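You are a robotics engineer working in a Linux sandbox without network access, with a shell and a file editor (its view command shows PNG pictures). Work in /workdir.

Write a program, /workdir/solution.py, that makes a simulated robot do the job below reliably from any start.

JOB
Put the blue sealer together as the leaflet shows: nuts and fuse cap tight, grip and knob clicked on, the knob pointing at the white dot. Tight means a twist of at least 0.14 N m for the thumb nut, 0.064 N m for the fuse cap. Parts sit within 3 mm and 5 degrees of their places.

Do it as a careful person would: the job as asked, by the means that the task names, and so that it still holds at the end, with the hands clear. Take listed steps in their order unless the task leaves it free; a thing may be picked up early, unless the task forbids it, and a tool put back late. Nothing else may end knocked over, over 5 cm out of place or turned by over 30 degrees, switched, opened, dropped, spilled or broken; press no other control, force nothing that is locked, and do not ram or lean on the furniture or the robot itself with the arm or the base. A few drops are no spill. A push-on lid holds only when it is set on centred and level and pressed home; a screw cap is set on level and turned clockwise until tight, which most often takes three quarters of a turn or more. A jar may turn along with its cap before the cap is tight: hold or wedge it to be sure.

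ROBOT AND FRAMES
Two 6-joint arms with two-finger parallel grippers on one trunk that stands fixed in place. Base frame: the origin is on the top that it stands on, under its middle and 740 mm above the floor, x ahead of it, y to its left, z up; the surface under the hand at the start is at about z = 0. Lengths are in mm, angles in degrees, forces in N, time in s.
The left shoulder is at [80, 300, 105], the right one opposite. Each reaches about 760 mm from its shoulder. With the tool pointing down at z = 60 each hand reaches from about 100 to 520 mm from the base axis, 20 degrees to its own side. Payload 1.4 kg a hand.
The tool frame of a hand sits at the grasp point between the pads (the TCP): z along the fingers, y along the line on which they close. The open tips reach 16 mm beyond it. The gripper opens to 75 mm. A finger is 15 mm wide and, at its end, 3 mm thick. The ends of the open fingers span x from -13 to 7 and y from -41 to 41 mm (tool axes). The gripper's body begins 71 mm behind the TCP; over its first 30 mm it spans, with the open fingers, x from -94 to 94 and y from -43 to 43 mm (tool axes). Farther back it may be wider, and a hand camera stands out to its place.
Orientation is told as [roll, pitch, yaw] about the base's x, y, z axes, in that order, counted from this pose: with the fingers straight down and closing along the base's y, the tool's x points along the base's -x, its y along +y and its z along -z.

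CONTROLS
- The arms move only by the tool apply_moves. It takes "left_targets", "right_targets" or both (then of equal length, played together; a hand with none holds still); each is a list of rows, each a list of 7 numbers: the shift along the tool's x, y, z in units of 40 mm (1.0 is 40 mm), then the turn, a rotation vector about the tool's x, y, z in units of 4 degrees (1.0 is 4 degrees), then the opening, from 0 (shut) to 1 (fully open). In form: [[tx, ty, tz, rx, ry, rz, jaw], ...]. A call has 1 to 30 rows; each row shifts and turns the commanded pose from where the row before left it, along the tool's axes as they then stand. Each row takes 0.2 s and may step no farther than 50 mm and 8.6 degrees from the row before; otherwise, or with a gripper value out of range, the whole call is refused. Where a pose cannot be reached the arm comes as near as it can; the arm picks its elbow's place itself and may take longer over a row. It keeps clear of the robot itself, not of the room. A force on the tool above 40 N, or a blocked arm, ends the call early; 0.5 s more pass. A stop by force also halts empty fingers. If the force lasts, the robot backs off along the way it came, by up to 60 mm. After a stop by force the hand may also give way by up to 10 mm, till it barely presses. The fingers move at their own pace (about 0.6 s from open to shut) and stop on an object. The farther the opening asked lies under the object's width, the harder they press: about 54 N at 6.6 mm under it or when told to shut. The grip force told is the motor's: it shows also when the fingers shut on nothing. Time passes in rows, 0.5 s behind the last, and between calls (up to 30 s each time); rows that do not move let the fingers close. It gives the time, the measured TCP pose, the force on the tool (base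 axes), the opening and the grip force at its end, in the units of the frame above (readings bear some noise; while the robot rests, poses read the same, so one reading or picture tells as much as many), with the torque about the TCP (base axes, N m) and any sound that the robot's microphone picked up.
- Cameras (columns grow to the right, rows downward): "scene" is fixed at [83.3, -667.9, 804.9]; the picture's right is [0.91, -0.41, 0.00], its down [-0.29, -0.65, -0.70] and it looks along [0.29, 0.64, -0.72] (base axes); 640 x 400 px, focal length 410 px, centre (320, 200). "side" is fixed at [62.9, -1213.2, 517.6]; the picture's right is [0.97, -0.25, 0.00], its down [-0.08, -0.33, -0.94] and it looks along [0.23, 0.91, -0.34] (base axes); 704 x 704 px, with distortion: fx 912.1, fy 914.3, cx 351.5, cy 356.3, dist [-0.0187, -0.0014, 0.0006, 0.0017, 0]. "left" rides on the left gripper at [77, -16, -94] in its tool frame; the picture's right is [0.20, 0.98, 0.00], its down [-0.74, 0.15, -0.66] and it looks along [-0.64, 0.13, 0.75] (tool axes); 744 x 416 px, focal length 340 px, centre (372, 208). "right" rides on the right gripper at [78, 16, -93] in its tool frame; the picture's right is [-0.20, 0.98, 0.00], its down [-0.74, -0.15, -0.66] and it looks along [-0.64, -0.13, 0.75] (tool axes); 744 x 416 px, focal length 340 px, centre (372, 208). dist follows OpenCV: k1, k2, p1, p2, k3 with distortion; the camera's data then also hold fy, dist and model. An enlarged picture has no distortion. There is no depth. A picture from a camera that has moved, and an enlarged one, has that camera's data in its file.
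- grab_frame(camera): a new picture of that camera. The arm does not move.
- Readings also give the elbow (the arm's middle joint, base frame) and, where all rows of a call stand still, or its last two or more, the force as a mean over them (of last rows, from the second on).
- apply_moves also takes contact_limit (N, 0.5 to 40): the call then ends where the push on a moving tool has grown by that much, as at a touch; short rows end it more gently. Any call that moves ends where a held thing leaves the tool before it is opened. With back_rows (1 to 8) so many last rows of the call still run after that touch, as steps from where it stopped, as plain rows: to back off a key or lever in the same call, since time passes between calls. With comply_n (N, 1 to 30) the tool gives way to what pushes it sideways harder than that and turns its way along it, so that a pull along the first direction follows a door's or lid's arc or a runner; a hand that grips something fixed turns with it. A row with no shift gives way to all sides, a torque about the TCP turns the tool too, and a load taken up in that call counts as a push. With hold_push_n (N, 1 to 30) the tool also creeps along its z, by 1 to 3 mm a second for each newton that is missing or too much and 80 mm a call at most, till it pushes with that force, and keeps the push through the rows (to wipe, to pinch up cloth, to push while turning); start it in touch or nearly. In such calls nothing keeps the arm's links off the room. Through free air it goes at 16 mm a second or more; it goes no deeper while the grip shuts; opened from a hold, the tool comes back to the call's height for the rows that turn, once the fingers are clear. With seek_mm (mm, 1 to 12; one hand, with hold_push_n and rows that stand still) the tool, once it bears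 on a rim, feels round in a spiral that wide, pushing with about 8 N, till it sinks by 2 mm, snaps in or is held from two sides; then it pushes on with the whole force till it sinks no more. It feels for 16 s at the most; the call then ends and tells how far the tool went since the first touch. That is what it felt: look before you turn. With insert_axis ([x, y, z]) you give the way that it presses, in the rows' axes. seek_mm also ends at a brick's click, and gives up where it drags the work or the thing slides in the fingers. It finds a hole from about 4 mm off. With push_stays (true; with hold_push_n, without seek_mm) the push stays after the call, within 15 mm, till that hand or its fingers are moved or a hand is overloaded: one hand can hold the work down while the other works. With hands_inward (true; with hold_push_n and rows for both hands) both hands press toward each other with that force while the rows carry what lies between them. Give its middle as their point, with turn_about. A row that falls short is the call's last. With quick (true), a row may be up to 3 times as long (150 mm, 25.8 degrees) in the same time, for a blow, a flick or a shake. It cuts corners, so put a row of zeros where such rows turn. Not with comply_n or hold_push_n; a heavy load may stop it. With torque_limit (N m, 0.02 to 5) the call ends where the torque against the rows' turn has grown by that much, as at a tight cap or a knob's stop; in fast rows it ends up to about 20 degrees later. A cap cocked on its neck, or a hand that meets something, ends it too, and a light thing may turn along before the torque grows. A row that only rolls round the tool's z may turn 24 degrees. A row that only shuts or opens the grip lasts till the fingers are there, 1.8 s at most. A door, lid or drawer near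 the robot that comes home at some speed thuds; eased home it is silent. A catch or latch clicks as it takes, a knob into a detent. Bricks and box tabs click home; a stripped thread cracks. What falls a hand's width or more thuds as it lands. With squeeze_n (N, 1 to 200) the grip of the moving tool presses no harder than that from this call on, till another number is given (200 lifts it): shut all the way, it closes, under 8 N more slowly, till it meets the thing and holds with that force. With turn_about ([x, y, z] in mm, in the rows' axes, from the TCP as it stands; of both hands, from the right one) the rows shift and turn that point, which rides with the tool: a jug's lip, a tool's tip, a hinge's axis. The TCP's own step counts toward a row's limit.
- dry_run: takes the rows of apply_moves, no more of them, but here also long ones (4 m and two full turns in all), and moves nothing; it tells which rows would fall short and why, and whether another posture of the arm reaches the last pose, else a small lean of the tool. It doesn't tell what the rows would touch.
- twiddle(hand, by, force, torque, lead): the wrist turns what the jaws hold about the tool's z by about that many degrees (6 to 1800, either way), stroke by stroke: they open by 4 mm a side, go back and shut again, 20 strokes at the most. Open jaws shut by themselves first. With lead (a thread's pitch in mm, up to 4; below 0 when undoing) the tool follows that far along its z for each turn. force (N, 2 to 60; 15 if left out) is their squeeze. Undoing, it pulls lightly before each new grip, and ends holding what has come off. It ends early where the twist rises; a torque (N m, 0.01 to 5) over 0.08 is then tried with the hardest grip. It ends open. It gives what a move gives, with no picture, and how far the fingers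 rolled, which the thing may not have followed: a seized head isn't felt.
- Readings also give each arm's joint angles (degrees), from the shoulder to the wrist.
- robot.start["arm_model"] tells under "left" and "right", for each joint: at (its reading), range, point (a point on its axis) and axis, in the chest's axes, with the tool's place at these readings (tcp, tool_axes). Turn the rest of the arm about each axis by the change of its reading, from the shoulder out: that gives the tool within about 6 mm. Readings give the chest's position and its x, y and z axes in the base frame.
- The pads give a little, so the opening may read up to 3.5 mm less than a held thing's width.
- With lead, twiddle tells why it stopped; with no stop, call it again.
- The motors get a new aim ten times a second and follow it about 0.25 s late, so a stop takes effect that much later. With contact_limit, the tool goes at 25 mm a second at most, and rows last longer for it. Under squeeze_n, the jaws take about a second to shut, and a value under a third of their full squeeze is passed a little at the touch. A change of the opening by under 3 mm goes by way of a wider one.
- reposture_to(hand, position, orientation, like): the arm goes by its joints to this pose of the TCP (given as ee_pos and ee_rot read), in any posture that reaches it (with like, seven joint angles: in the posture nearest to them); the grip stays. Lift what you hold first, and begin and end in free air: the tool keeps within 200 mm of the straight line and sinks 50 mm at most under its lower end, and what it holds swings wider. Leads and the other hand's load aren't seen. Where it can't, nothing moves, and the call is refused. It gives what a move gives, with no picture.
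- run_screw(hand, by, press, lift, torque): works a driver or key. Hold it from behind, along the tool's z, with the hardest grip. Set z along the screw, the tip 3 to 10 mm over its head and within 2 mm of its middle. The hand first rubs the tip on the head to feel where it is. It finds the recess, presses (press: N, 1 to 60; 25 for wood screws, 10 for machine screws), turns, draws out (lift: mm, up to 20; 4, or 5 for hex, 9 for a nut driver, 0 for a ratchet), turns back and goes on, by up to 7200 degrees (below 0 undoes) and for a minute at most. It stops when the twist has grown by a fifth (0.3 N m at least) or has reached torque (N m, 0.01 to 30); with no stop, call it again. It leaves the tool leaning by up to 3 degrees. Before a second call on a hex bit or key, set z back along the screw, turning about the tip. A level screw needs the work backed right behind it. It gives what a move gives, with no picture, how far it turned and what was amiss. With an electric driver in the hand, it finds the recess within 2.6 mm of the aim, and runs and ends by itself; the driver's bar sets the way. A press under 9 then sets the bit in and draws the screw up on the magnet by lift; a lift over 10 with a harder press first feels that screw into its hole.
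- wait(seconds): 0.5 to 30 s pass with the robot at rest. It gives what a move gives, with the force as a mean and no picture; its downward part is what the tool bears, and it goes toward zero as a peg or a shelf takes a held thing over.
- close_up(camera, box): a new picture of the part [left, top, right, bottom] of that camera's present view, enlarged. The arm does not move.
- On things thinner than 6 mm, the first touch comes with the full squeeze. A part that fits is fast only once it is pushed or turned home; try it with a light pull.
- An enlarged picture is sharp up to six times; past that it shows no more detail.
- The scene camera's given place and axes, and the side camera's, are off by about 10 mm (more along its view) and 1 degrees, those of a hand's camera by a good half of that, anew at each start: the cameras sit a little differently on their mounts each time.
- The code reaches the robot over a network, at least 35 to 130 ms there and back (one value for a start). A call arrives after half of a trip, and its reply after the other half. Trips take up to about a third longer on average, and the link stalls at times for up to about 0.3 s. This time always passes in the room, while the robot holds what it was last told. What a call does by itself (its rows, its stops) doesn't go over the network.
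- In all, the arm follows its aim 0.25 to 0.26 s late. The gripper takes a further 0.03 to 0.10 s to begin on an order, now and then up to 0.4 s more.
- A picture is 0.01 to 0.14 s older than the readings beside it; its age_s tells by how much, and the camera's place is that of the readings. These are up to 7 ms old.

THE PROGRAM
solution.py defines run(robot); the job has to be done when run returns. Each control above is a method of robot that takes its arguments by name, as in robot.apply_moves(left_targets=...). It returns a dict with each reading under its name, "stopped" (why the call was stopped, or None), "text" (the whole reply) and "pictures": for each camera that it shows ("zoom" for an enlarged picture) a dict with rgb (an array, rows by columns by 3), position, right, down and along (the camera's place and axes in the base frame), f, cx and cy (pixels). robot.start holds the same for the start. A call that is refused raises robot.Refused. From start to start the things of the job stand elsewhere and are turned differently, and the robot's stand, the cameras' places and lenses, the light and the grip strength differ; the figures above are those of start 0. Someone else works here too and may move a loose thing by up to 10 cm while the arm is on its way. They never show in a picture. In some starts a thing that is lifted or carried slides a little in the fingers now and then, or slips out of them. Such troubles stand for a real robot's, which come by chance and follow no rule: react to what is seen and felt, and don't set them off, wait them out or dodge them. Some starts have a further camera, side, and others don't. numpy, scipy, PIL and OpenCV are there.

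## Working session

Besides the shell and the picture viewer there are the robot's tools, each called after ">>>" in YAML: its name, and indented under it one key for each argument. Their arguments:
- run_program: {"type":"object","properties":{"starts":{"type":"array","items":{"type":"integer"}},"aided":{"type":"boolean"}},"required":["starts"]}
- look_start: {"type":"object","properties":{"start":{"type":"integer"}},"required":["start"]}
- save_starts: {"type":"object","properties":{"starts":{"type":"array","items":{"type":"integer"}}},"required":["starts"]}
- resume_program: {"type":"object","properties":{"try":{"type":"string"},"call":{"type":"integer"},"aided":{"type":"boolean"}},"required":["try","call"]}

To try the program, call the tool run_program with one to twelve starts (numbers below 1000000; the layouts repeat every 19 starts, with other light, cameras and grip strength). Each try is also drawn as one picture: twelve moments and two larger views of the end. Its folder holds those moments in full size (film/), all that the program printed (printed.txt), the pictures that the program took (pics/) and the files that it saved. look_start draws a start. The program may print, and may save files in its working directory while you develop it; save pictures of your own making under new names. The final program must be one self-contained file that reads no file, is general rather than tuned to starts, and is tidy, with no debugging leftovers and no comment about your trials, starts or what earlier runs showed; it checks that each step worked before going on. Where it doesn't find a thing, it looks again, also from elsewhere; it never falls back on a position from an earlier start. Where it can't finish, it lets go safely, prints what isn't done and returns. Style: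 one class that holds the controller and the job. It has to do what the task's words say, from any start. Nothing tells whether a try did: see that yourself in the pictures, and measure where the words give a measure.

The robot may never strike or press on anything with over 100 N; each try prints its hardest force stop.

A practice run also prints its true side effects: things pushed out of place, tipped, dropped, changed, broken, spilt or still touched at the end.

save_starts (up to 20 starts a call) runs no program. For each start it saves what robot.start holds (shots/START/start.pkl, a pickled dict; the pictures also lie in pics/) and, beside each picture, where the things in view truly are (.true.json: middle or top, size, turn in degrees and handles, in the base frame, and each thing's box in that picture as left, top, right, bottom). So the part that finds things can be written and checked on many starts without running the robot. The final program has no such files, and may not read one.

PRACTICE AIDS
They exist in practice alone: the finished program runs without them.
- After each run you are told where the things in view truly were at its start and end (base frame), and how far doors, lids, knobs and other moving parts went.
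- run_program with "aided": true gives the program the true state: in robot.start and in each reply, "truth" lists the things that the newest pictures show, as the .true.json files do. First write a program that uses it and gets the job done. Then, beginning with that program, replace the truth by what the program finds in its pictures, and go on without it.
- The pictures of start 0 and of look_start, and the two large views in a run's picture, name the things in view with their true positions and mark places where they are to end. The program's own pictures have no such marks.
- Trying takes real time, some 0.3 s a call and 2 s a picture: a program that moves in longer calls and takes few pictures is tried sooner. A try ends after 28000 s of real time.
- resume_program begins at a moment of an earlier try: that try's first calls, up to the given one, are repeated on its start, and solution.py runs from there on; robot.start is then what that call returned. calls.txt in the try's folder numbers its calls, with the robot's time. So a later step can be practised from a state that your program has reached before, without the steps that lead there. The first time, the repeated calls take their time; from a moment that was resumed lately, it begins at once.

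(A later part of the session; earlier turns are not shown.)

```bash
cd /workdir/src; cat d_job.py
```

```text
# ---------------------------------------------------------------- the job

FULL_OPENING = 75.0
ROW_MM, ROW_DEGREES = 42.0, 7.5
SAFE_HEIGHT = 65.0  # above whatever may lie unseen on the table
PARKED = np.array([0, -40, 18, -14, 0, 0.0])
FRICTION = np.array([0.25, 0.52, 0.46, 0.37, 0.35, 0.34])  # how far each joint trails its command
MOST_SAG = np.array([2.5, 4, 6, 2.5, 2, 2])
MOST_BIAS = np.array([4, 4, 4, 1.5, 1.5, 1.5])
RUN_UP = np.array([0.75, 0.9, 0.9, -0.9, -0.8, 0.8])  # the way from just above a posture into it


class Setback(Exception):
    """A step did not work out and has to be tried anew."""


@dataclass(eq=False)
class Part:
    """A part that is not yet in its place: where it lies, or how it is held, or where it was lost."""
    kind: SimpleNamespace
    pose: np.ndarray = None
    in_hand: np.ndarray = None
    grasp: int = None
    lost_at: np.ndarray = None
    score: float = 1.0
    fallen: bool = False
    clicked: bool = False
    pushes: int = 0
    insertions: int = 0
    false_finds: int = 0
    suspect: bool = False

    def middle(self):
        return self.lost_at if self.pose is None else apply(self.pose, self.kind.middle)[0]

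    def lose(self, fallen=True):
        self.lost_at, self.pose, self.in_hand, self.fallen = self.middle(), None, None, self.fallen or fallen

    def caught_at(self, opening):
        return opening > max(self.kind.widths[self.grasp] - 4.5, 1)


@dataclass(eq=False)
class Find:
    """What looks like a part in the pictures: how much so, what speaks against it, and whether a close look has checked it."""
    kind: SimpleNamespace
    pose: np.ndarray
    place: np.ndarray
    score: float
    doubt: float
    fallen: bool
    checked: bool

    def promise(self):
        return self.score - self.doubt + 0.2 * (not self.checked)

    def settles(self, other):
        return self.checked and self.kind is other.kind and self.fallen == other.fallen and length(self.place - other.place) < 10


class SealerAssembly:
    """Drives both arms through the assembly."""

    def __init__(self, robot):
        self.robot, self.reply = robot, robot.start
        self.random = np.random.default_rng(1)
        self.read = {hand: read_tool(self.reply, hand) for hand in SIDES}
        self.aim, self.aimless = dict(self.read), set(SIDES)
        self.jaw = dict.fromkeys(SIDES, FULL_OPENING)
        self.roots, self.offsets = dict(ROOTS), {hand: np.zeros(6) for hand in SIDES}
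        self.sag, self.arrivals = {hand: np.zeros(6) for hand in SIDES}, dict.fromkeys(SIDES, 0)
        self.told_mount = {hand: inverse(self.read[hand]) @ read_camera(robot.start["pictures"][hand]) for hand in SIDES}
        self.mount = dict(self.told_mount)
        self.grey = {hand: np.median(hue_of(LOGS[robot.start["pictures"][hand]["rgb"]]), (0, 1)) for hand in SIDES}
        self.load = dict.fromkeys(SIDES)
        self.base, self.base_lost, self.sealer, self.fixtures = None, False, list(BASE), []
        self.parts, self.done = [Part(kind) for kind, _ in STEPS], []
        self.first_mount, self.survey_views, self.first_places, self.setbacks = None, [], [], 0
        self.mistakes, self.refused = [], {hand: [] for hand in SIDES}
        self.limits = np.array([(-200, -390, 90), (570, 390, 800)], float)

    def note(self, *words):
        pass

    # -------- state

    def joints(self, hand):
        """The true joint angles, worked out from the tool's pose, which is told more finely than they are."""
        return joints_for(ROOTS[hand], self.read[hand]) + self.offsets[hand]

    def tool(self, hand):
        return tool_at(self.roots[hand], self.joints(hand))

    def opening(self, hand):
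        return self.reply[hand + "_grip_width"]

    def call(self, control, **arguments):
        try:
            reply = getattr(self.robot, control)(**arguments)
        except self.robot.Refused as refusal:
            raise Setback(f"{control} was refused: {refusal}") from refusal
        if "left_ee_pos" in reply:
            self.reply, self.read = reply, {hand: read_tool(reply, hand) for hand in SIDES}
        for part in self.parts[:1]:
            part.clicked |= part.kind.clicks and "snap" in str(reply.get("heard"))
        return reply

    def check_loads(self):
        """Takes note of a load that has slipped out of the fingers."""
        for hand, part in self.load.items():
            if part is not None and not part.caught_at(self.opening(hand)):
                part.pose, self.load[hand] = self.tool(hand) @ part.in_hand, None
                part.lose()
                raise Setback(f"the {part.kind.name} slipped out of the {hand} hand")

    def fitted(self):
        return [STEPS[number] for number in self.done]

    def set_done(self, numbers):
        """Takes note of which steps are done, and of the sealer's shape after them."""
        self.done = numbers
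        self.sealer = BASE + [body for kind, goal in self.fitted() for body in placed(kind.bodies, goal)]

    # -------- what is in the way

    def things(self, without=()):
        """The bodies and pose of everything that stands in the room."""
        loose = [(part.kind.bodies, part.pose) for part in self.parts if part.pose is not None and part not in without]
        bench = [] if self.base is None else [(self.sealer, self.base), (NEXT_PLACE, shift(470, self.base[1, 3] - 440) @ LEANING)]
        return [(STAND, SAME)] + self.fixtures + loose + bench

    def gaps(self, middles, radii, without=(), floor=True):
        """How far balls stay from the things, the walls and the table; beyond 30 mm, only roughly."""
        gaps = np.minimum(middles - self.limits[0], self.limits[1] - middles)[..., :2 + floor].min(-1) - radii
        radii = np.broadcast_to(radii, gaps.shape)
        for bodies, pose in self.things(without):
            corners = corners_of(bodies)
            near = length(middles - apply(pose, corners.mean(0))) - radii < length(corners - corners.mean(0)).max() + 30
            gaps[near] = np.minimum(gaps[near], distance_to(bodies, apply(inverse(pose), middles[near])) - radii[near])
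        return gaps

    def clearance(self, hand, joints, opening, load=(), without=(), other=None, aloof=0):
        """How far the arm, in each of the given postures, stays from everything. The robot itself keeps it well
        away from its trunk and shoulders, and it is to stay `aloof` from the other arm."""
        joints, rival = np.atleast_2d(joints), OTHER[hand]
        middles, radii = arm_balls(hand, self.roots[hand], joints, opening, load)
        upper_arm, wrist, body = len(LINK_BALLS[1]), sum(map(len, LINK_BALLS.values())), len(radii) - len(load)
        gaps = self.gaps(middles[:, upper_arm:], radii[upper_arm:], without).min(1)
        gaps = np.minimum(gaps, self.limits[1, Y] - middles[:, upper_arm - 1:upper_arm + 1, Y].max(1) - radii[upper_arm - 1] - 22)
        gaps = np.minimum(gaps, (distance_to(STAND, middles[:, upper_arm:body]) - radii[upper_arm:body]).min(1) - 26)
        for i in range(upper_arm + 4):
            gaps = np.minimum(gaps, (length(middles[:, wrist:] - middles[:, i:i + 1]) - radii[wrist:] - radii[i]).min(1) - 18 * (i < upper_arm))
        others = arm_balls(rival, self.roots[rival], self.joints(rival) if other is None else other, self.opening(rival),
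                           () if self.load[rival] in without else self.load_balls(rival))
        return np.minimum(gaps, apart(middles, radii, *others) - aloof)

    def height(self, hand, joints, load=()):
        """How far above the table a hand and its load stay."""
        middles, radii = arm_balls(hand, self.roots[hand], joints, self.jaw[hand], load)
        return (middles[..., Z] - radii).min(-1)

    def leeway(self, hand, joints):
        """How many degrees a posture keeps from the ends of the joints' travel, or from having the wrist over the shoulder."""
        read = joints - self.offsets[hand]
        shoulder, elbow, wrist = np.moveaxis(np.radians(read[..., 1:4].cumsum(-1)), -1, 0)
        out = 20 + 264 * np.sin(shoulder) + 245 * np.cos(elbow) + 60 * np.sin(elbow) - 74 * np.sin(wrist)
        return np.min([np.minimum(read - LOWEST, HIGHEST - read).min(-1), joints[..., 2] - LOWEST[2], (out - 45) / 5], 0)

    def load_balls(self, hand):
        part = self.load[hand]
        return () if part is None else np.c_[apply(part.in_hand, part.kind.balls[:, :3]), part.kind.balls[:, 3]]

    # -------- moving

    def play(self, hand, poses, **options):
        """Commands the tool through poses (as the robot reads them), in rows as long as may be."""
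        path, stretch = [self.aim[hand]], 3 if options.get("quick") else 1
        for pose in poses:
            step = step_between(path[-1], pose)
            count = int(max(length(step[:3]) / (ROW_MM + 6), length(step[3:]) / (ROW_DEGREES + 0.8)) / stretch) + 1
            path += list(path[-1] @ nudge(np.outer(np.arange(1, count + 1) / count, step)))
        for first in range(0, len(path) - 1, 30):
            some = np.array(path[first:first + 31])
            rows = np.c_[step_between(some[:-1], some[1:]) / [40, 40, 40, 4, 4, 4], np.full(len(some) - 1, self.jaw[hand] / FULL_OPENING)]
            reply = self.call("apply_moves", **{hand + "_targets": rows.tolist()}, **options)
            short = any("out of reach" in key for key in reply)
            self.aim[hand] = some[-1]
            if reply["stopped"] or short:
                self.aim[hand] = self.read[hand]
                self.aimless.add(hand)
            self.check_loads()
            if short and length(step_between(self.aim[hand], path[-1])) > 15:
                self.refused[hand] += [self.joints(hand), joints_for(ROOTS[hand], path[-1]) + self.offsets[hand]]
                return "out of reach"
            if reply["stopped"] and "left the tool" in reply["stopped"] and self.load[hand] is None:
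                return self.play(hand, path[-1:], **options)
            if reply["stopped"]:
                return reply["stopped"]
        return None

    def route(self, hand, goal):
        """Postures that lead to the goal, on a low arch or by way of another, as clear of things as its ends allow."""
        start, load, root = self.joints(hand), self.load_balls(hand), self.roots[hand]
        opening = max(self.opening(hand), self.jaw[hand])
        ends = self.clearance(hand, np.array([start, goal]), opening, load)
        margin = np.minimum(ends[0] - 2 + np.arange(33), ends[1] - 2 + np.arange(33)[::-1])
        leeway = np.linspace(*self.leeway(hand, np.array([start, goal])), 33).clip(None, 3) - 0.5
        arch = shift(z=np.outer([0, 15, 30, 50, 75, 110], np.interp(np.arange(33), [0, 6, 26, 32], [0, 1, 1, 0])))
        arches = joints_for(root, arch @ tool_at(root, np.linspace(start, goal, 33)))
        wildness = np.linspace(0, 1, 300)[:, None] ** 0.75
        vias = (start + goal) / 2 + wildness * (self.random.normal(size=(300, 6)) * [30, 45, 45, 40, 30, 30] - [0, 25, 5, -10, 0, 0])
        vias = vias.clip(LOWEST + 8, HIGHEST - 8)
        floor = np.linspace(*self.height(hand, np.array([start, goal]), load), 33).clip(None, SAFE_HEIGHT) - 3

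        def paths(needed):
            yield from arches[(abs(np.diff(arches, axis=1)).max((1, 2)) < 20) & (self.random.random(6) > self.setbacks / 10)]
            for via in vias[self.clearance(hand, vias, opening, load) >= needed[16]]:
                yield np.vstack([np.linspace(start, via, 17)[:-1], np.linspace(via, goal, 17)])

        for needed in (np.minimum(margin, 15), np.minimum(margin, 6)):
            for path in paths(needed):
                if (self.leeway(hand, path) >= leeway).all() and (self.height(hand, path, load) >= floor).all() and all(
                        (self.clearance(hand, path[some], opening, load) >= needed[some]).all() for some in (np.s_[4::4], np.s_[1:])):
                    return path
        return self.detour(hand, np.array([start, goal]), opening, load)

    def detour(self, hand, ends, opening, load):
        """A way into or out of a narrow place, from trees of postures that grow from both its ends till they meet."""
        def room(path):
            return np.c_[self.clearance(hand, path, opening, load), self.leeway(hand, path), self.height(hand, path, load)]

        least, trees = room(ends) - [2, 0.5, 3], [[end[None]] for end in ends]
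        for count in range(300):
            target = (ends[count % 2] + PARKED) / 2 + self.random.normal(size=6) * 25
            for tree in (trees[count % 2], trees[1 - count % 2]):
                path = min(tree, key=lambda path: length(path[-1] - target))
                leg = np.linspace(path[-1], target, int(abs(target - path[-1]).max() / 2) + 2)[1:]
                needed = (least + abs(leg[:, None] - ends).max(2, keepdims=True) * [0.3, 0.1, 1]).min(1).clip(None, [8, 2.5, SAFE_HEIGHT - 3])
                tree.append(np.vstack([path, leg[:np.append((room(leg) >= needed).all(1), False).argmin()]]))
                target = tree[-1][-1]
            if np.array_equal(trees[0][-1][-1], trees[1][-1][-1]):
                return np.vstack([trees[0][-1], trees[1][-1][-2::-1]])
        raise Setback("there is no free way")

    def take_aim(self, hand):
        """Aims an arm anew at where it is: after a stop, its commanded pose is known only roughly."""
        position, orientation, like = (self.reply[hand + key] for key in ("_ee_pos", "_ee_rot", "_joint angles"))
        aim = read_tool(self.reply, hand)
        with suppress(Setback):
            if not self.call("reposture_to", hand=hand, position=position, orientation=orientation, like=like)["stopped"]:
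                self.aim[hand] = aim
                self.aimless.remove(hand)

    def go(self, hand, goal):
        """Moves through free air to a posture."""
        if hand in self.aimless:
            self.take_aim(hand)
        path = self.route(hand, goal)
        fine = np.vstack([np.linspace(a, b, 6)[1:] for a, b in zip(path, path[1:])])
        poses = tool_at(ROOTS[hand], fine - self.offsets[hand])
        steps = step_between(poses[:-1], poses[1:])
        effort = np.cumsum(np.maximum(length(steps[:, :3]) / ROW_MM, length(steps[:, 3:]) / ROW_DEGREES))
        marks = np.searchsorted(effort, np.linspace(0, effort[-1], int(effort[-1]) + 2)[1:-1])
        stopped = self.play(hand, [*poses[marks + 1], poses[-1]])
        self.sag[hand], self.arrivals[hand] = np.zeros(6), 0
        if stopped:
            raise Setback(f"the {hand} arm was stopped: {stopped}")

    def posture(self, hand, tool):
        """The posture for a pose of the tool, which is leaned outward if it has to be to get there."""
        x, y, _ = place_of(inverse(self.roots[hand]) @ tool)
        radial = shift(*place_of(tool)) @ turn(Z, np.degrees(np.arctan2(y, x)))
        joints = joints_for(self.roots[hand], radial @ turn(Y, -np.arange(0, 40, 0.5)) @ inverse(radial) @ tool)
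        within = self.leeway(hand, joints) > 1.5
        if not within.any():
            raise Setback("a pose is out of reach")
< truncated lines 278-300 >
...ep[:3]), length(step[3:])) / pace) + 1
            path += list(path[-1] @ nudge(np.outer(np.arange(1, count + 1) / count, step)))
        self.steer(hand, [self.posture(hand, tool) for tool in path[1:]])

    def learn_sag(self, hand, posture, share):
        """Puts a share of what the arm falls short of a posture down to sag, unless it is held up. Tells whether it is free."""
        free = length(self.reply[hand + "_wrist_force"]) < 5.5
        self.sag[hand] = (self.sag[hand] + free * share * (posture - self.joints(hand))).clip(-MOST_SAG, MOST_SAG)
        return free

    def arrive(self, hand, tool, within, points=((0, 0, 0),)):
        """Brings the tool to a pose near by, so that some points of it come within a distance of their places.
        The joints stick and have backlash, so they always come up to their angles from the same side."""
        goal = self.posture(hand, tool)
        places = apply(tool_at(self.roots[hand], goal), points)
        for attempt in range(6):
            self.steer(hand, goal - np.outer([1, 1, 2 / 3, 1 / 3, 0], RUN_UP))
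            self.arrivals[hand] += 1
            free = self.learn_sag(hand, goal, 1 / min(self.arrivals[hand], 3))
            miss = length((apply(self.tool(hand), points) - places) * [1, 1, 0.5]).max()
            self.note("arrive", attempt, miss, self.sag[hand].copy())
            if miss < within * (1 + attempt / 8) or not free:
                break

    def grip(self, hand, opening, **options):
        """Opens or shuts the fingers. Where they can't open that far, they are not left to wedge themselves."""
        self.jaw[hand] = min(opening, FULL_OPENING)
        self.play(hand, [self.aim[hand]], **options)
        if self.opening(hand) < self.jaw[hand] - 5:
            self.jaw[hand] = self.opening(hand) - 3
            self.play(hand, [self.aim[hand]])

    # -------- looking

    def blockers(self, hand, tool, opening):
        """What may block the sight of a hand's camera: its own fingers first, then the arms."""
        other = links(self.roots[OTHER[hand]], self.joints(OTHER[hand]))
        own = links(self.roots[hand], joints_for(self.roots[hand], tool))
        return ([(hand_bodies(opening), tool, 1.0), (LINK_BODIES[1], own[1], 0), (hand_bodies(self.opening(OTHER[hand])), other[6], 2.0)]
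                + [(bodies, other[link], 0) for link, bodies in LINK_BODIES.items()])

    def look(self, hand, at=None):
        """A new picture from a hand's camera, enlarged round the given points."""
        if at is None:
            picture = self.call("grab_frame", camera=hand)["pictures"][hand]
        else:
            whole = make_view(self.robot.start["pictures"][hand], self.tool(hand) @ self.mount[hand])
            pixels = project(whole, at).clip(0, whole.size)
            half = whole.size / 2 * np.clip((np.ptp(pixels, axis=0) / whole.size).max(), 0.25, 1)
            middle = ((pixels.min(0) + pixels.max(0)) / 2).clip(half, whole.size - half)
            picture = self.call("close_up", camera=hand, box=[round(x) for x in (*middle - half, *middle + half)])["pictures"]["zoom"]
        self.read[hand] = read_camera(picture) @ inverse(self.told_mount[hand])
        tool = self.tool(hand)
        view = make_view(picture, tool @ self.mount[hand], self.blockers(hand, tool, self.opening(hand)), self.grey[hand])
        view.hand, view.read = hand, self.joints(hand) - self.offsets[hand]
        return view

    def park(self, hand):
        if abs(self.joints(hand) - PARKED).max() > 8:
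            self.go(hand, PARKED)

    def nearest(self, place):
        return min(SIDES, key=lambda hand: abs(length(place - place_of(self.roots[hand])) - 280))

    def vantage(self, hand, points, distance, worth=None, unlike=(), crossing=()):
        """A posture from which a hand's camera sees the points well, from above or `crossing` some directions,
        and how well it sees each. Postures far from those in `unlike` are preferred."""
        across = len(crossing) > 0
        count = 5000 if across else 2500
        worth = np.ones(len(points)) if worth is None else worth
        lens = make_view(self.robot.start["pictures"][hand], self.mount[hand], [(hand_bodies(self.jaw[hand]), SAME, 4.0)])
        pixels = grid(np.arange(4, lens.size[0], 8), np.arange(4, lens.size[1], 8))
        rays = np.c_[(pixels - lens.centre) / lens.focal, np.ones(len(pixels))]
        free = np.pad(in_sight(lens, apply(lens.camera, 400 * rays)).reshape(lens.size // 8), 1)
        aims = points[self.random.choice(len(points), count, p=worth / worth.sum())]
        azimuth = np.degrees(np.arctan2(aims[:, 1] - 300 * SIDES[hand], aims[:, 0] - 60))
        pitch, lean, roll, right, down, far = self.random.uniform(
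            (-60, -45 - 20 * across, -112, -0.5, -0.5, distance[0]), (15, 45 + 20 * across, 112, 0.5, -0.1, distance[1]), (count, 6)).T
        tools = turn(Z, azimuth) @ turn(Y, pitch) @ turn(X, lean) @ turn(Z, roll) @ DOWN
        sights = unit(np.c_[right, down, np.ones(count)]) * far[:, None]
        tools = shift(*(aims - apply(tools @ lens.camera, sights[:, None])[:, 0]).T) @ tools
        joints = joints_for(self.roots[hand], tools)
        reached = (self.leeway(hand, joints) > 7) & (tools[:, Z, 3] > SAFE_HEIGHT + 25)
        joints, cameras = joints[reached], tools[reached] @ lens.camera
        local = apply(inverse(cameras), points)
        u, v = np.moveaxis(((local[..., :2] / local[..., 2:].clip(1) * lens.focal + lens.centre) // 8 + 1).clip(0, np.array(free.shape) - 1).astype(int), -1, 0)
        steep = (cameras[:, None, 2, 3] - points[:, 2]) / length(local)
        angle = (steep - 0.4) / 0.4
        if across:
            angle = (1 - (unit(place_of(cameras)[:, None] - points) @ np.transpose(crossing)) ** 2).prod(-1)
            angle *= np.interp(steep, [0.15, 0.35, 0.6, 0.9], [0, 1, 1, 0.5])
        quality = free[u, v] * angle.clip(0, 1) * (np.mean(distance) / length(local)).clip(0, 1) ** (2 - across)
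        liking = 1 - abs(joints - self.joints(hand)).max(1) / 900
        if len(unlike):
            liking = np.min([length((joints - other) * [1, 1, 1, 1, 1, 0.5]).clip(0, 70) for other in unlike], 0)
        ranked = np.argsort(-(quality @ worth) * liking)[:700]
        ranked = ranked[self.clearance(hand, joints[ranked], self.jaw[hand], self.load_balls(hand), aloof=30) > 18][:80 if across else 10]
        if not len(ranked):
            raise Setback("there is no place to look from")
        arms = self.blockers(hand, self.tool(hand), self.jaw[hand])[2:] + [(*thing, 0) for thing in self.things(self.parts)]
        for i in ranked:
            lens.camera = cameras[i]
            lens.blockers = arms + [(LINK_BODIES[1], links(self.roots[hand], joints[i])[1], 0)]
            quality[i] *= in_sight(lens, points + UP)
        best = max(ranked, key=lambda i: quality[i] @ worth * liking[i])
        return joints[best], quality[best]

    # -------- calibration

    def calibrate_mount(self, hand):
        """Finds where a hand's camera sits from the way it sees the fingers."""
        fingers = hand_bodies(self.opening(hand))
        tips = [(x, y, z) for x, z in ((0, 28), (0, -25)) for y in (-52, 52)]
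        views = [self.look(hand), self.look(hand, apply(self.tool(hand), tips))]
        for view in views:
            view.camera, view.blockers = self.mount[hand], []
        shifts = grid(*[np.arange(-18, 18.1, 1.5)] * 3, [0], [0], [0])
        tool, score = fit(views, fingers, SAME, (6, 6, 6, 0.35, 0.35, 0.35), 10, search(views[:1], fingers, SAME, shifts, 2.5)[0])
        if score < 0.4:
            raise Setback("the fingers were not made out")
        self.mount[hand] = inverse(tool) @ self.mount[hand]

    def locate_base(self, view):
        """The base's pose in a picture, wherever it stands, or None."""
        slack = (40, 40, 40, 6, 6, 6)

        def merit(pose):
            return likeness(view, self.sealer, pose) * (abs(pose[2, 3] - BASE_HEIGHT) < 45 and pose[2, 2] > 0.98)

        if self.base is not None:
            pose = fit([view], self.sealer, self.base, slack, 8)[0]
            if merit(pose) > 0.5:
                return pose
        blueness = LOGS[cv2.blur(view.rgb, (7, 7))] @ TINTS["blue"]
        blue = cv2.morphologyEx(np.uint8(blueness - np.median(blueness) > 0.5), cv2.MORPH_CLOSE, np.ones((11, 11)))
        thickness = cv2.distanceTransform(blue, cv2.DIST_L2, 3)
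        middle = on_level(view, np.array(np.unravel_index(thickness.argmax(), thickness.shape)[::-1]), 35)
        pixel = view.focal / length(middle - place_of(view.camera))
        guesses = shift(*middle[:2], BASE_HEIGHT) @ turn(Z, np.arange(0, 360, 7.5)) @ shift(-15, 30)
        coarse = [search([view], BASE[:2], guess, steps_round(guess, view, spaced(64, 8), spaced(30, 30), along=spaced(104, 8)), 5 * pixel, 60)
                  for guess in guesses]
        found = []
        for guess, _ in sorted(coarse, key=lambda result: -result[1])[:6]:
            for bodies, size in ((BASE[:2], 4), (self.sealer, 3), (self.sealer, 1.5)):
                steps = steps_round(guess, view, spaced(2 * size, size), spaced(6 * size, 3 * size), spaced(size, size), spaced(size, size / 2))
                guess = search([view], bodies, guess, steps, 0.8 * size * pixel)[0]
            found.append(fit([view], self.sealer, guess, slack, 10)[0])
        pose = max(found, key=merit)
        self.note("base", merit(pose))
        return pose if merit(pose) > 0.45 else None

    def calibrate_arms(self, poses, sightings, views):
        """Finds the errors of the arms, and the poses of things on the table, that explain the sightings best.
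        A sighting is a view, the number of a thing, some points of it and the pose in which the camera saw it."""
        spread = np.r_[1, 1, 1, 3, 2, 3, 0.5, 0.3, 0.5, 0.35, 0.35, 0.35, 15, 6, 4, 0.7, 0.7, 0.01]
        hands, reads, things, marks, seen = map(np.array, zip(*[
            (view.hand, view.read, thing, mark, apply(pose, mark)[0]) for view, thing, points, pose in sightings for mark in points]))
        first = {hand: joints_for(ROOTS[hand], read_tool(self.robot.start, hand)) for hand in SIDES}

        def adopt(values):
            for hand, (offsets, mount, root) in zip(SIDES, (values[:36].reshape(2, 18) * spread).reshape(2, 3, 6)):
                self.offsets[hand], self.mount[hand] = offsets, nudge(mount) @ self.first_mount[hand]
                self.roots[hand] = ROOTS[hand] @ nudge(root)
            x, y, yaw = values[36:].reshape(-1, 3).T * 50
            return shift(*(place_of(poses) + np.c_[x, y, 0 * x]).T) @ turn(Z, yaw) @ shift(*-place_of(poses).T) @ poses

        def misfit(values):
            points, misfits = apply(adopt(values)[things], marks[:, None]), [values]
            for hand in SIDES:
                mine = hands == hand
                tools = tool_at(self.roots[hand], np.vstack([first[hand], reads[mine]]) + self.offsets[hand])
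                expected = apply(inverse(tools[1:] @ self.mount[hand]), points[mine])[:, 0]
                misfits += [(place_of(tools[0]) - self.robot.start[hand + "_ee_pos"]) / 4,
                            ((unit(expected) - unit(seen[mine])) * length(seen[mine])[:, None]).ravel()]
            return np.concatenate(misfits)

        solution = least_squares(misfit, np.zeros(36 + 3 * len(poses)), loss="soft_l1", f_scale=2, max_nfev=25)
        poses = adopt(solution.x)
        self.note("misfit", len(sightings), np.sqrt(np.mean(solution.fun[len(solution.x):] ** 2)), np.median(abs(solution.fun[len(solution.x):])))
        for view in views:
            tool = tool_at(self.roots[view.hand], view.read + self.offsets[view.hand])
            view.camera, view.blockers[0] = tool @ self.mount[view.hand], (hand_bodies(FULL_OPENING), tool, 1.5)
        return poses

    def calibrate(self):
        """Finds the base and looks at it from several postures of each arm."""
        for hand in SIDES:
            self.play(hand, [shift(z=25) @ self.aim[hand]])
            self.park(hand)
            self.calibrate_mount(hand)
        self.first_mount, sightings, views = dict(self.mount), [], self.survey_views
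        table = grid(np.arange(250, 500, 40), np.arange(-300, 420, 40), [BASE_HEIGHT])
        unseen = np.ones(len(table))
        for hand in SIDES:
            tried = []
            while sum(view.hand == hand for view, *_ in sightings) < 4:
                if len(tried) > 12:
                    raise Setback("the base was not found")
                if self.base is None:
                    joints, quality = self.vantage(hand, table, (300, 450), unseen)
                    unseen *= 1 - 0.7 * quality
                else:
                    joints, _ = self.vantage(hand, apply(self.base, BASE_TOP), (180, 400), unlike=tried)
                tried.append(joints)
                self.go(hand, joints)
                views.append(self.look(hand))
                pose = self.locate_base(views[-1])
                if pose is not None:
                    sightings.append((views[-1], 0, marks_of(BASE), inverse(views[-1].camera) @ pose))
                    self.base, = self.calibrate_arms(levelled(pose, BASE_HEIGHT)[None], sightings, views)
            self.park(hand)

    def relocate_base(self):
        """Looks for the base anew, for it may have been moved."""
        hand = self.nearest(place_of(self.base))
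        self.park(OTHER[hand])
        self.go(hand, self.vantage(hand, apply(self.base, BASE_TOP), (280, 420))[0])
        pose = self.locate_base(self.look(hand))
        if pose is None:
            raise Setback("the base was not found")
        self.base, self.base_lost = levelled(pose, BASE_HEIGHT), False

    def recalibrate(self, views):
        """Calibrates the arms anew, with all things that have been found as landmarks."""
        parts = [part for part in self.parts if part.pose is not None and part.kind.name not in (PIN.name, FUSE.name)]
        things = [(BASE, self.base), *self.fixtures, *((part.kind.bodies, part.pose) for part in parts)]
        sightings = []
        for number, ((bodies, pose), part) in enumerate(zip(things, [None] * (len(things) - len(parts)) + parts)):
            slack = (10, 10, 10, 2, 2, 2) if part is None else (5, 5, 1, 0.3, 0.3, 2)
            for view in best_views(self.screened(views, [part], bodies), bodies, pose, 16 if part is None else 5):
                guess = search([view], bodies, pose, steps_round(pose, view, spaced(9, 1.5)), 1.3)[0]
                guess = fit([view], bodies, guess, slack, 5)[0]
                if likeness(view, bodies, guess) > 0.5:
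                    sightings.append((view, number, marks_of(bodies), inverse(view.camera) @ guess))
        self.base, *poses = self.calibrate_arms(np.array([pose for _, pose in things]), sightings, views)
        self.fixtures = [(bodies, poses.pop(0)) for bodies, _ in self.fixtures]
        for part in parts:
            part.pose = poses.pop(0)
```

```bash
cd /workdir/src; cat b_vision.py; cat ../dev/build.py ../dev/mk.sh; cat ../dev/x11.py; ls ../dev | head -150 | tr '\n' ' '
```

```text
# ---------------------------------------------------------------- bodies and pictures

# What makes a material stand out from what lies round it: weights on the logarithms of red, green and blue.
TINTS = {"blue": (-1, 0, 1), "unblue": (1, 0, -1), "brass": (0.5, 0.5, -1), "tan": (0.5, 0.5, -1), "red": (1, -0.5, -0.5),
         "black": (-0.4, -0.4, -0.2), "white": (0.6, 0.4, 0), "grey": (0, 0, 0), "any": (0, 0, 0), None: (0, 0, 0)}
# The materials' own colours: the logarithms of red and of blue over green.
HUES = {"blue": (-0.45, 0.43), "brass": (0.21, -0.92), "tan": (0.24, -0.42), "red": (0.48, -0.35), "black": (0, 0), "grey": (0, 0),
        "white": (0, 0)}
LOGS = np.log(np.arange(256, dtype=np.float32) + 8)


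def solid(corners, tint=None, soft=0.0, creases=False, weight=1.0):
    """A convex body: the hull of its corners, grown by `soft`. Without a tint it only hides things."""
    corners = np.asarray(corners, float)
    hull = ConvexHull(corners)
    face, gone = np.nonzero(hull.neighbors > np.arange(len(hull.neighbors))[:, None])
    one, other = hull.equations[face, :3], hull.equations[hull.neighbors[face, gone], :3]
    a, b = (corners[hull.simplices[face, (gone + k) % 3]] for k in (1, 2))
    cuts = (length(b - a) // 8 + 1).astype(int) * ((one * other).sum(1) < 0.99999)
    edge = np.repeat(np.arange(len(cuts)), cuts)
    pieces = (b - a)[edge] / cuts[edge, None]
    starts = a[edge] + pieces * (np.arange(len(edge)) - (np.cumsum(cuts) - cuts)[edge])[:, None]
    low, high = corners.min(0) - soft, corners.max(0) + soft
    return SimpleNamespace(corners=corners, tint=tint, soft=soft, creases=creases, weight=weight, middle=(low + high) / 2,
                           half=(high - low) / 2, planes=np.unique(hull.equations.round(5), axis=0) - [0, 0, 0, soft],
                           starts=starts, pieces=pieces, one=one[edge], other=other[edge])


def box(x, y, z, tint=None, soft=0.0, **more):
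    return solid(grid(*[(min(span) + soft, max(span) - soft) for span in (x, y, z)]), tint, soft, **more)


def lathe(at, profile, tint=None, axis=Z, **more):
    """A round body about the line through `at`; the profile lists (radius, height)."""
    corners = [(r * np.cos(a), r * np.sin(a), h) for r, h in profile for a in np.arange(36) * np.pi / 18]
    return solid(np.roll(corners, axis - Z, axis=1) + at, tint, **more)


def rod(at, radius, low, high, tint=None, bevel=0.0, **more):
    return lathe(at, [(radius, low), (radius, high - bevel), (radius - bevel, high)], tint, **more)


def disc(at, radius, tint="any", **more):
    """A round mark, or the mouth of a hole."""
    return rod(at, radius, -0.02, 0.02, tint, **more)


def placed(bodies, pose, tinted=False):
    """The larger bodies of a model, moved to a pose; unless they are `tinted`, as mere obstacles."""
    return [solid(apply(pose, body.corners), body.tint if tinted else None, body.soft, body.creases) for body in bodies if body.half.min() > 0.3]


def edges_of(body, eye, focal, spacing):
    """Points about `spacing` pixels apart on the edges seen from `eye`, their normals, and which are on the rim."""
    rays = body.starts - eye
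    first, second = (body.one * rays).sum(1) < 0, (body.other * rays).sum(1) < 0
    rim = first != second
    keep = np.flatnonzero(rim | first & second & ((body.one * body.other).sum(1) < 0.5) & body.creases)
    across = np.cross(body.pieces[keep], unit(rays[keep]))
    pixels = length(across) * focal / length(rays[keep])
    total = np.r_[0, np.cumsum(pixels)]
    marks = np.arange(spacing / 2, total[-1], spacing)
    i = np.searchsorted(total, marks) - 1
    edge = keep[i]
    normals = unit(across[i])
    normals *= np.sign((normals * (body.one + body.other)[edge]).sum(1))[:, None]
    points = body.starts[edge] + body.pieces[edge] * ((marks - total[i]) / pixels[i])[:, None]
    return points + body.soft * normals * rim[edge, None], normals, rim[edge]


def hidden_by(body, eye, points, margin=0.0):
    far = length(points - eye)
    rays = (points - eye) / far[:, None]
    middle = body.middle - eye
    hit = middle @ middle - (rays @ middle) ** 2 < (length(body.half) + 2 * margin) ** 2
    if hit.any():
        slope = rays[hit] @ body.planes[:, :3].T
        cut = (margin - body.planes[:, :3] @ eye - body.planes[:, 3]) / np.where(abs(slope) < 1e-9, 1e-9, slope)
        enter, leave = np.where(slope <= -1e-9, cut, 0).max(1), np.where(slope > -1e-9, cut, np.inf).min(1)
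        hit[hit] = (enter < leave) & (enter < far[hit] - 0.4)
    return hit


def hue_of(logs):
    return logs[..., ::2] - logs[..., 1:2]


def make_view(picture, camera, blockers=(), grey=(0, 0)):
    """A picture with its camera's pose, the things (bodies, pose, margin) that may block the sight and the hue of grey in it."""
    rgb = np.asarray(picture["rgb"], np.uint8)
    return SimpleNamespace(rgb=rgb, focal=picture["f"], centre=np.array([picture["cx"], picture["cy"]]) - 0.5,
                           size=np.array(rgb.shape[1::-1]), camera=camera, blockers=list(blockers), grey=grey)


def fineness(view, pose):
    """How many pixels a millimetre spans at a pose."""
    return view.focal / length(place_of(view.camera) - place_of(pose))


def coarsened(view, pose):
    """The view, with no more than three pixels to a millimetre at a pose: the models are no finer than that."""
    scale = min(1, 3 / fineness(view, pose))
    rgb = cv2.resize(view.rgb, None, fx=scale, fy=scale, interpolation=cv2.INTER_AREA)
    return altered(view, rgb=rgb, focal=view.focal * scale, centre=(view.centre + 0.5) * scale - 0.5, size=np.array(rgb.shape[1::-1]))


def altered(view, **changes):
    return SimpleNamespace(**{**vars(view), **changes})


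def project(view, points):
    local = apply(inverse(view.camera), points)
    return local[..., :2] / np.maximum(local[..., 2:], 1e-3) * view.focal + view.centre


def in_sight(view, points):
    pixels = project(view, points)
    seen = ((pixels > 3) & (pixels < view.size - 4)).all(1)
    for bodies, pose, margin in view.blockers:
        back = inverse(pose)
        eye, local = place_of(back @ view.camera), apply(back, points)
        for body in bodies:
            seen[seen] = ~hidden_by(body, eye, local[seen], margin)
    return seen


def on_level(view, pixel, z):
    ray = view.camera[:3, :3] @ np.r_[(pixel - view.centre) / view.focal, 1]
    return place_of(view.camera) + ray * (z - view.camera[2, 3]) / min(ray[2], -0.05)


def sample(image, pixels):
    pixels = np.asarray(pixels, np.float32)
    return cv2.remap(np.float32(image), pixels[..., 0], pixels[..., 1], cv2.INTER_LINEAR, borderMode=cv2.BORDER_REPLICATE)


def outline(view, bodies, pose, spacing=4.0):
    """The edges of a model that a view should show: not those that are hidden or lie against their own material."""
    eye = place_of(inverse(pose) @ view.camera)
    found = {i: edges_of(body, eye, view.focal, spacing) for i, body in enumerate(bodies) if body.tint}
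    owner = np.concatenate([np.full(len(edges[0]), i) for i, edges in found.items()])
    points, normals, rim = (np.concatenate(x) for x in zip(*found.values()))
    seen, tints = in_sight(view, apply(pose, points)), np.array([TINTS[body.tint] for body in bodies])[owner] * rim[:, None]
    behind = eye + 3 * (points + 0.5 * normals - eye)
    for i, body in enumerate(bodies):
        test = seen & (owner != i)
        alike = (tints[test] @ TINTS[body.tint] > 0) & (tints[test] == TINTS[body.tint]).all(1)
        seen[test] = ~hidden_by(body, eye, np.where(alike[:, None], behind[test], points[test]))
    owner, points = owner[seen], points[seen]
    return SimpleNamespace(view=view, owner=owner, points=points, pixels=project(view, apply(pose, points)),
                           normals=unit(normals[seen] @ (inverse(view.camera) @ pose)[:2, :3].T),
                           weights=np.array([body.weight for body in bodies])[owner], tints=tints[seen], rim=rim[seen])


def trace(edges, reach):
    """Adds to an outline the edges that its picture shows across it, up to `reach` pixels away."""
    steps = np.arange(-reach - 3, reach + 4)
    lines = edges.pixels[:, None] + steps[:, None] * edges.normals[:, None]
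    beside = edges.normals[:, None, ::-1] * [1, -1]
    colour = sum(np.split(sample(edges.view.rgb, np.vstack([lines + k * beside for k in (-1.2, 0, 1.2)])), 3)) / 3
    slope = length(colour[:, 3:-1] - colour[:, 1:-3])
    before, peak, after = slope[:, :-2], slope[:, 1:-1], slope[:, 2:]
    contrast = (peak / (colour[:, 3:-3].mean(2) + 25)) ** 2
    tint = np.einsum("nlc,nc->nl", np.log(colour + 8), edges.tints)
    stands_out = np.where(edges.tints.any(1)[:, None], np.clip((tint[:, :-6] - tint[:, 6:]) / 0.2, 0, 1), 1)
    edges.strength = ((peak > before) & (peak >= after)) * stands_out * contrast / (contrast + 0.12 ** 2)
    edges.offsets = steps[3:-3] + np.clip((before - after) / np.minimum(2 * (before + after - 2 * peak), -1e-6), -0.5, 0.5)
    return edges


def match(edges, pose, blur, growth=0.0):
    """How far each point lies from its edge (pixels), with the rim grown a little, how surely, and how that changes with the pose."""
    local = inverse(edges.view.camera) @ pose
    points = apply(local, edges.points)
    flat = points[:, :2] / points[:, 2:]
    moved = ((flat * edges.view.focal + edges.view.centre - edges.pixels) * edges.normals).sum(1) + growth * edges.rim
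    gaps = edges.offsets - moved[:, None]
    odds = edges.strength * np.exp(-0.5 * (gaps / blur) ** 2)
    total = odds.sum(1)
    push = np.c_[edges.normals, -(flat * edges.normals).sum(1)] * edges.view.focal / points[:, 2:] @ local[:3, :3]
    return (odds * gaps).sum(1) / (total + 1e-9), 1.2 * total / (total + 0.2), np.c_[push, np.radians(np.cross(edges.points, push))]


def fit(views, bodies, guess, slack, reach=6.0, start=None, axes=None):
    """Fits a model's edges to pictures. `slack` is how far the guess may be off along and about its axes (or those
    of `axes`) and `reach` how many pixels to search. Gives the pose and the share of its edges that were met."""
    pose, growth = guess if start is None else start, np.zeros(len(views))
    spin = np.kron(np.eye(2), guess[:3, :3].T @ (guess if axes is None else axes)[:3, :3])
    # Each picture may show the rim a little larger or smaller than the model has it, which tells nothing of the distance.
    stiffness = block_diag(spin / np.square(slack) @ spin.T, *[(0.3 * fineness(view, guess)) ** -2 for view in views])
    for stage in np.geomspace(reach, 2.5, 2 + int(np.log2(reach / 2.5))):
        outlines = enumerate(outline(view, bodies, pose) for view in views)
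        outlines = {i: trace(edges, int(1.5 * stage + 1)) for i, edges in outlines if len(edges.points)}
        if not outlines:
            return guess, 0.0
        weights = np.concatenate([edges.weights for edges in outlines.values()])
        rims = np.vstack([np.outer(edges.rim, np.eye(len(views))[i]) for i, edges in outlines.items()])
        for blur in np.geomspace(stage / 1.5, stage / 3, 6):
            gap, sure, change = map(np.concatenate, zip(*(match(edges, pose, blur, growth[i]) for i, edges in outlines.items())))
            trust, change = sure * weights / (2 * blur) ** 2, np.c_[change, rims]
            pull = change.T @ (trust * gap) - stiffness @ np.r_[step_between(guess, pose), growth]
            step = np.linalg.solve(change.T * trust @ change + stiffness, pull)
            pose, growth = pose @ nudge(step[:6]), growth + step[6:]
    return pose, float(sure @ weights / max(weights.sum(), 60))


def edge_field(logs, tint, blur):
    """Which way a tint falls off at each pixel, as complex numbers up to 1; without a tint, with doubled angles."""
    level = cv2.GaussianBlur(logs @ np.float32(tint) if any(tint) else logs, (0, 0), blur)
    right, down = (cv2.Sobel(level, -1, k, 1 - k, scale=-(blur + 0.5) / 8) for k in (1, 0))
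    if any(tint):
        size = np.sqrt(right ** 2 + down ** 2 + 0.08 ** 2)
        return cv2.merge([right / size, down / size]).view(np.complex64)[..., 0]
    xx, yy, xy = (product @ np.float32([0.3, 0.4, 0.3]) for product in (right * right, down * down, right * down))
    size = xx + yy + 0.04 ** 2
    return cv2.merge([(xx - yy) / size, 2 * xy / size]).view(np.complex64)[..., 0]


def scores_of(views, bodies, pose, steps, blur, fewest=12, facing=None):
    """How well the pictures bear out a model's edges (up to 1) at each of the poses that some steps lead to.
    Edges may be made to count only as far as they are `facing` along a direction of the model."""
    poses, scores, total = pose @ nudge(steps), np.zeros(len(steps)), 0
    for view in views:
        edges, frames = outline(view, bodies, pose, 1.5 + 2 * blur), np.float32(inverse(view.camera) @ poses)
        if not len(edges.points):
            continue
        if facing is not None:
            edges.weights *= (unit(project(view, apply(pose, edges.points + facing)) - edges.pixels) * edges.normals).sum(1) ** 2
        total += edges.weights.sum()
        x, y, z = (frames[:, row] @ np.float32(np.c_[edges.points, np.ones(len(edges.points))]).T for row in range(3))
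        u, v = ((p / z * view.focal + float(middle + 1.5)).clip(0, int(size) + 1).astype(np.int32)
                for p, middle, size in zip((x, y), view.centre, view.size))
        left, top = (max(0, p.min() - 3 - int(3 * blur)) for p in (u, v))
        logs = LOGS[view.rgb[top:v.max() + 3 + int(3 * blur), left:u.max() + 3 + int(3 * blur)]]
        cells = (v - top) * (logs.shape[1] + 2) + u - left
        for tint in np.unique(edges.tints, axis=0):
            some = (edges.tints == tint).all(1)
            normals = (edges.normals[some] @ [1, -1j]) ** (1 if any(tint) else 2) * edges.weights[some]
            scores += (np.pad(edge_field(logs, tint, blur), 1).take(cells[:, some]) @ np.complex64(normals)).real
    return scores / max(total, fewest)


def search(views, bodies, pose, steps, *more):
    """The best of the poses that some steps lead to, and its score."""
    scores = scores_of(views, bodies, pose, steps, *more)
    return pose @ nudge(steps[scores.argmax()]), scores.max()


def agreement(view, bodies, pose, blur):
    return search([view], bodies, pose, np.zeros((1, 6)), blur)[1]


def steps_round(pose, view, across, depth=(0,), tilt=(0,), yaw=(0,), along=None):
    """Trial steps from a pose: along and across the thing, up and down the line of sight, and turns."""
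    steps = grid(across if along is None else along, across, depth, tilt, tilt, yaw)
    steps[:, :3] = steps[:, :3] * [1, 1, 0] + steps[:, 2:3] * unit(place_of(inverse(pose) @ view.camera))
    return steps


def spaced(limit, step):
    return np.arange(-(limit // step), limit // step + 1) * float(step)


def flattened(views, area, level, scale):
    """The pictures laid flat at a level (logarithms of their colours), each with its share in every cell."""
    xs, ys = (np.arange(*span, scale) for span in area)
    coarse = grid(ys[2::5], xs[2::5], [level])[:, [1, 0, 2]]
    cells = np.array([(scale, 0, xs[0]), (0, scale, ys[0]), (0, 0, level), (0, 0, 1)])
    flats, worths = [], []
    for view in views:
        sight = place_of(view.camera) - coarse
        worth = (in_sight(view, coarse) * unit(sight)[:, 2].clip(0) ** 3 * (300 / length(sight)) ** 2).reshape(len(ys[2::5]), -1)
        if worth.any():
            lens = np.array([(view.focal, 0, view.centre[0], 0), (0, view.focal, view.centre[1], 0), (0, 0, 1, 0)])
            flats.append(cv2.warpPerspective(LOGS[view.rgb], lens @ inverse(view.camera) @ cells, (len(xs), len(ys)),
                                             flags=cv2.WARP_INVERSE_MAP | cv2.INTER_LINEAR, borderMode=cv2.BORDER_REPLICATE))
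            worths.append(cv2.resize(cv2.erode(np.float32(worth), np.ones((2, 2))), (len(xs), len(ys))))
    total = sum(worths) + 0.01
    return [(flat, worth / total) for flat, worth in zip(flats, worths)]


def scan(views, bodies, rest, area, period, count):
    """The likeliest places on the table for a model that lies as `rest` says, with their scores.
    The pictures are laid flat at the height of its outline, which is then tried at every place and turn."""
    above = SimpleNamespace(camera=shift(0, 0, 3000) @ turn(X, 180), focal=3000, centre=np.array([500, 500]),
                            size=np.array([1000, 1000]), blockers=[])
    edges = outline(above, bodies, rest, 2)
    points = apply(rest, edges.points)
    level, radius = np.median(points[:, 2]), length(points[:, :2]).max()
    scale = max(1.5, radius / 32)
    near = abs(points[:, 2] - level) < 12
    spots, normals = points[near, :2] @ [1, 1j] / scale, edges.normals[near] @ [1, -1j]
    tints, weights = edges.tints[near], edges.weights[near] / edges.weights[near].sum()
    flats = flattened(views, area, level, scale)
    if not flats:
        return []
    size, half = flats[0][1].shape, int(radius / scale) + 2
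    shape = [fft.next_fast_len(side + half) for side in size]
    spectra = {tuple(tint): fft.fft2(sum(edge_field(logs, tint, 0.9) * share for logs, share in flats), shape)
               for tint in np.unique(tints, axis=0)}
    best, yaws = np.zeros(size), np.zeros(size)
    for yaw in np.arange(0, max(period, 1), np.degrees(2 * scale / radius)):
        spin, product = np.exp(1j * np.radians(yaw)), 0
        for tint, spectrum in spectra.items():
            some = (tints == tint).all(1)
            at, stamp = (spots[some] * spin).round(), np.zeros(shape, np.complex64)
            np.add.at(stamp, (at.imag.astype(int), at.real.astype(int)), weights[some] * (normals[some] * spin) ** (1 if any(tint) else 2))
            product = product + spectrum * fft.fft2(stamp).conj()
        score = fft.ifft2(product).real[:size[0], :size[1]]
        best, yaws = np.maximum(best, score), np.where(score > best, yaw, yaws)
    peaks = np.argwhere((best == cv2.dilate(best, np.ones((half // 2 + 5,) * 2))) & (best > 0.1))
    peaks = sorted(map(tuple, peaks), key=lambda peak: -best[peak])[:count]
    return [(shift(area[0][0] + column * scale, area[1][0] + row * scale) @ turn(Z, yaws[row, column]) @ rest, best[row, column])
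            for row, column in peaks]


def corners_of(bodies, inward=0.0):
    return np.vstack([body.middle + (body.half - inward).clip(0) * grid([-1, 1], [-1, 1], [-1, 1]) for body in bodies])


def distance_to(bodies, points):
    """How far points lie outside the boxes round some bodies."""
    beyond = [abs(points - body.middle) - body.half for body in bodies]
    return np.min([length(each.clip(0)) + each.max(-1).clip(None, 0) for each in beyond], 0)


def marks_of(bodies):
    """A few points that stand for a model: its middle, its ends or its corners, by its size."""
    corners = np.vstack([body.corners for body in bodies if body.tint])
    low, high = corners.min(0), corners.max(0)
    return grid(*[(a, b) if b - a > 60 else [(a + b) / 2] for a, b in zip(low, high)])


def best_views(views, bodies, pose, count):
    """The views that show most of a model, from near and from above."""
    points = apply(pose, corners_of(bodies[:3], 3))
    points = np.vstack([points, (points + points.mean(0)) / 2])
    sights = np.array([place_of(view.camera) - points.mean(0) for view in views])
    worth = np.array([in_sight(view, points).mean() ** 3 * view.focal for view in views]) * unit(sights)[:, 2] / length(sights).clip(200)
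    return [views[i] for i in np.argsort(-worth)[:count] if worth[i] > max(0.1, 0.3 * worth.max())]


def likeness(view, bodies, pose):
    """How well a picture shows a model at a pose: by its edges, its main colour and how much of it is in sight."""
    pixel, edges = fineness(view, pose), outline(view, bodies, pose)
    main = next(body for body in bodies if body.tint in HUES)
    rim = edges.rim & np.array([body.tint == main.tint for body in bodies])[edges.owner]
    coloured = 0.5
    if rim.any():
        inside, outside = (np.log(sample(view.rgb, (edges.pixels + mm * pixel * edges.normals)[None, rim])[0] + 8) for mm in (-2.5, 6))
        coloured = np.interp(np.median(length(hue_of(inside) - view.grey - HUES[main.tint])), [0.25, 0.5], [1, 0.4])
        if main.tint == "black":
            coloured *= np.interp(np.median((inside - outside) @ TINTS["black"]), [0.12, 0.3], [0.4, 1])
    whole = outline(altered(view, blockers=[], centre=view.centre + 1000, size=view.size + 2000), bodies, pose)
    shown = min(1, edges.weights.sum() / (0.7 * whole.weights.sum() + 1e-9))
    return agreement(view, bodies, pose, max(0.7, 0.45 * pixel)) * coloured * shown
import glob,sys
src=''.join(open(f).read() for f in sorted(glob.glob('/workdir/src/[a-y]_*.py')))
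open('/workdir/dev/lib.py','w').write(src)
if len(sys.argv)>1:
    open('/workdir/solution.py','w').write(src if sys.argv[1]=='final' else src+'\n\n'+open(sys.argv[1]).read())
cd /workdir/dev; cat harness.py "$@" > /tmp/x.py; python build.py /tmp/x.py; python -m py_compile /workdir/solution.py
def experiment(s):
    install = s.install
    def f(kind, goal):
        t = s.reply['time']
        install(kind, goal); s.note('done', kind.name, True); s.times.append(f"{kind.name.split()[-1]}{s.reply['time'] - t:.0f}")
    s.install, s.times = f, []
    look = s.look
    def g(*a, **k):
        if s.reply['time'] > 4200: raise Enough
        return look(*a, **k)
    s.look = g
    try: s.assemble()
    except Enough: print('ENOUGH')
class Enough(BaseException): pass
__pycache__ a.py a_.py acq.py al.py al2.py al3.py armerr.py armerr2.py armerr7.pkl base5.pkl base7.pkl be.pkl be.py build.py c1.py c2.py c3.py c4.py cache cal.pkl cal_base.py cal_base2.py cal_base3.py cal_base4.py cal_finger.py cal_parts.py calib.py cams5.pkl d1.py d2.py drops.py ds.py e1.py e25.py ed.py f1.py f2.py fake.py fr.py g.py harness.py id1.py id2.py id3.py id4.py j1.py k1.py k2.py k3.py k4.py kin.py l1.py l2.py lf.py lib.py lk.py lv.py mi.py mk.sh mkcache.py mkload.py mkround.py mkseq.py mkset.py models.py n.py o.py o2.py p1.py p2.py p3.py p4.py p5.py pp.py q.py r.py rebuild.py rob.py room.pkl sb.py sh.py sight.pkl sn.py sq.py src_020 src_021 src_022 src_023 src_024 src_025 src_026 src_027 src_028 st1.py st2.py st3.py sv.py t.py t1.py t2.py t3.py t4.py t5.py top.py tr.py tri.py tri2.py u.py util.py v.py vis.py vw.py w.py wl.py x1.py x10.py x11.py x2.py x3.py x4.py x5.py x6.py x7.py x8.py x9.py 
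```

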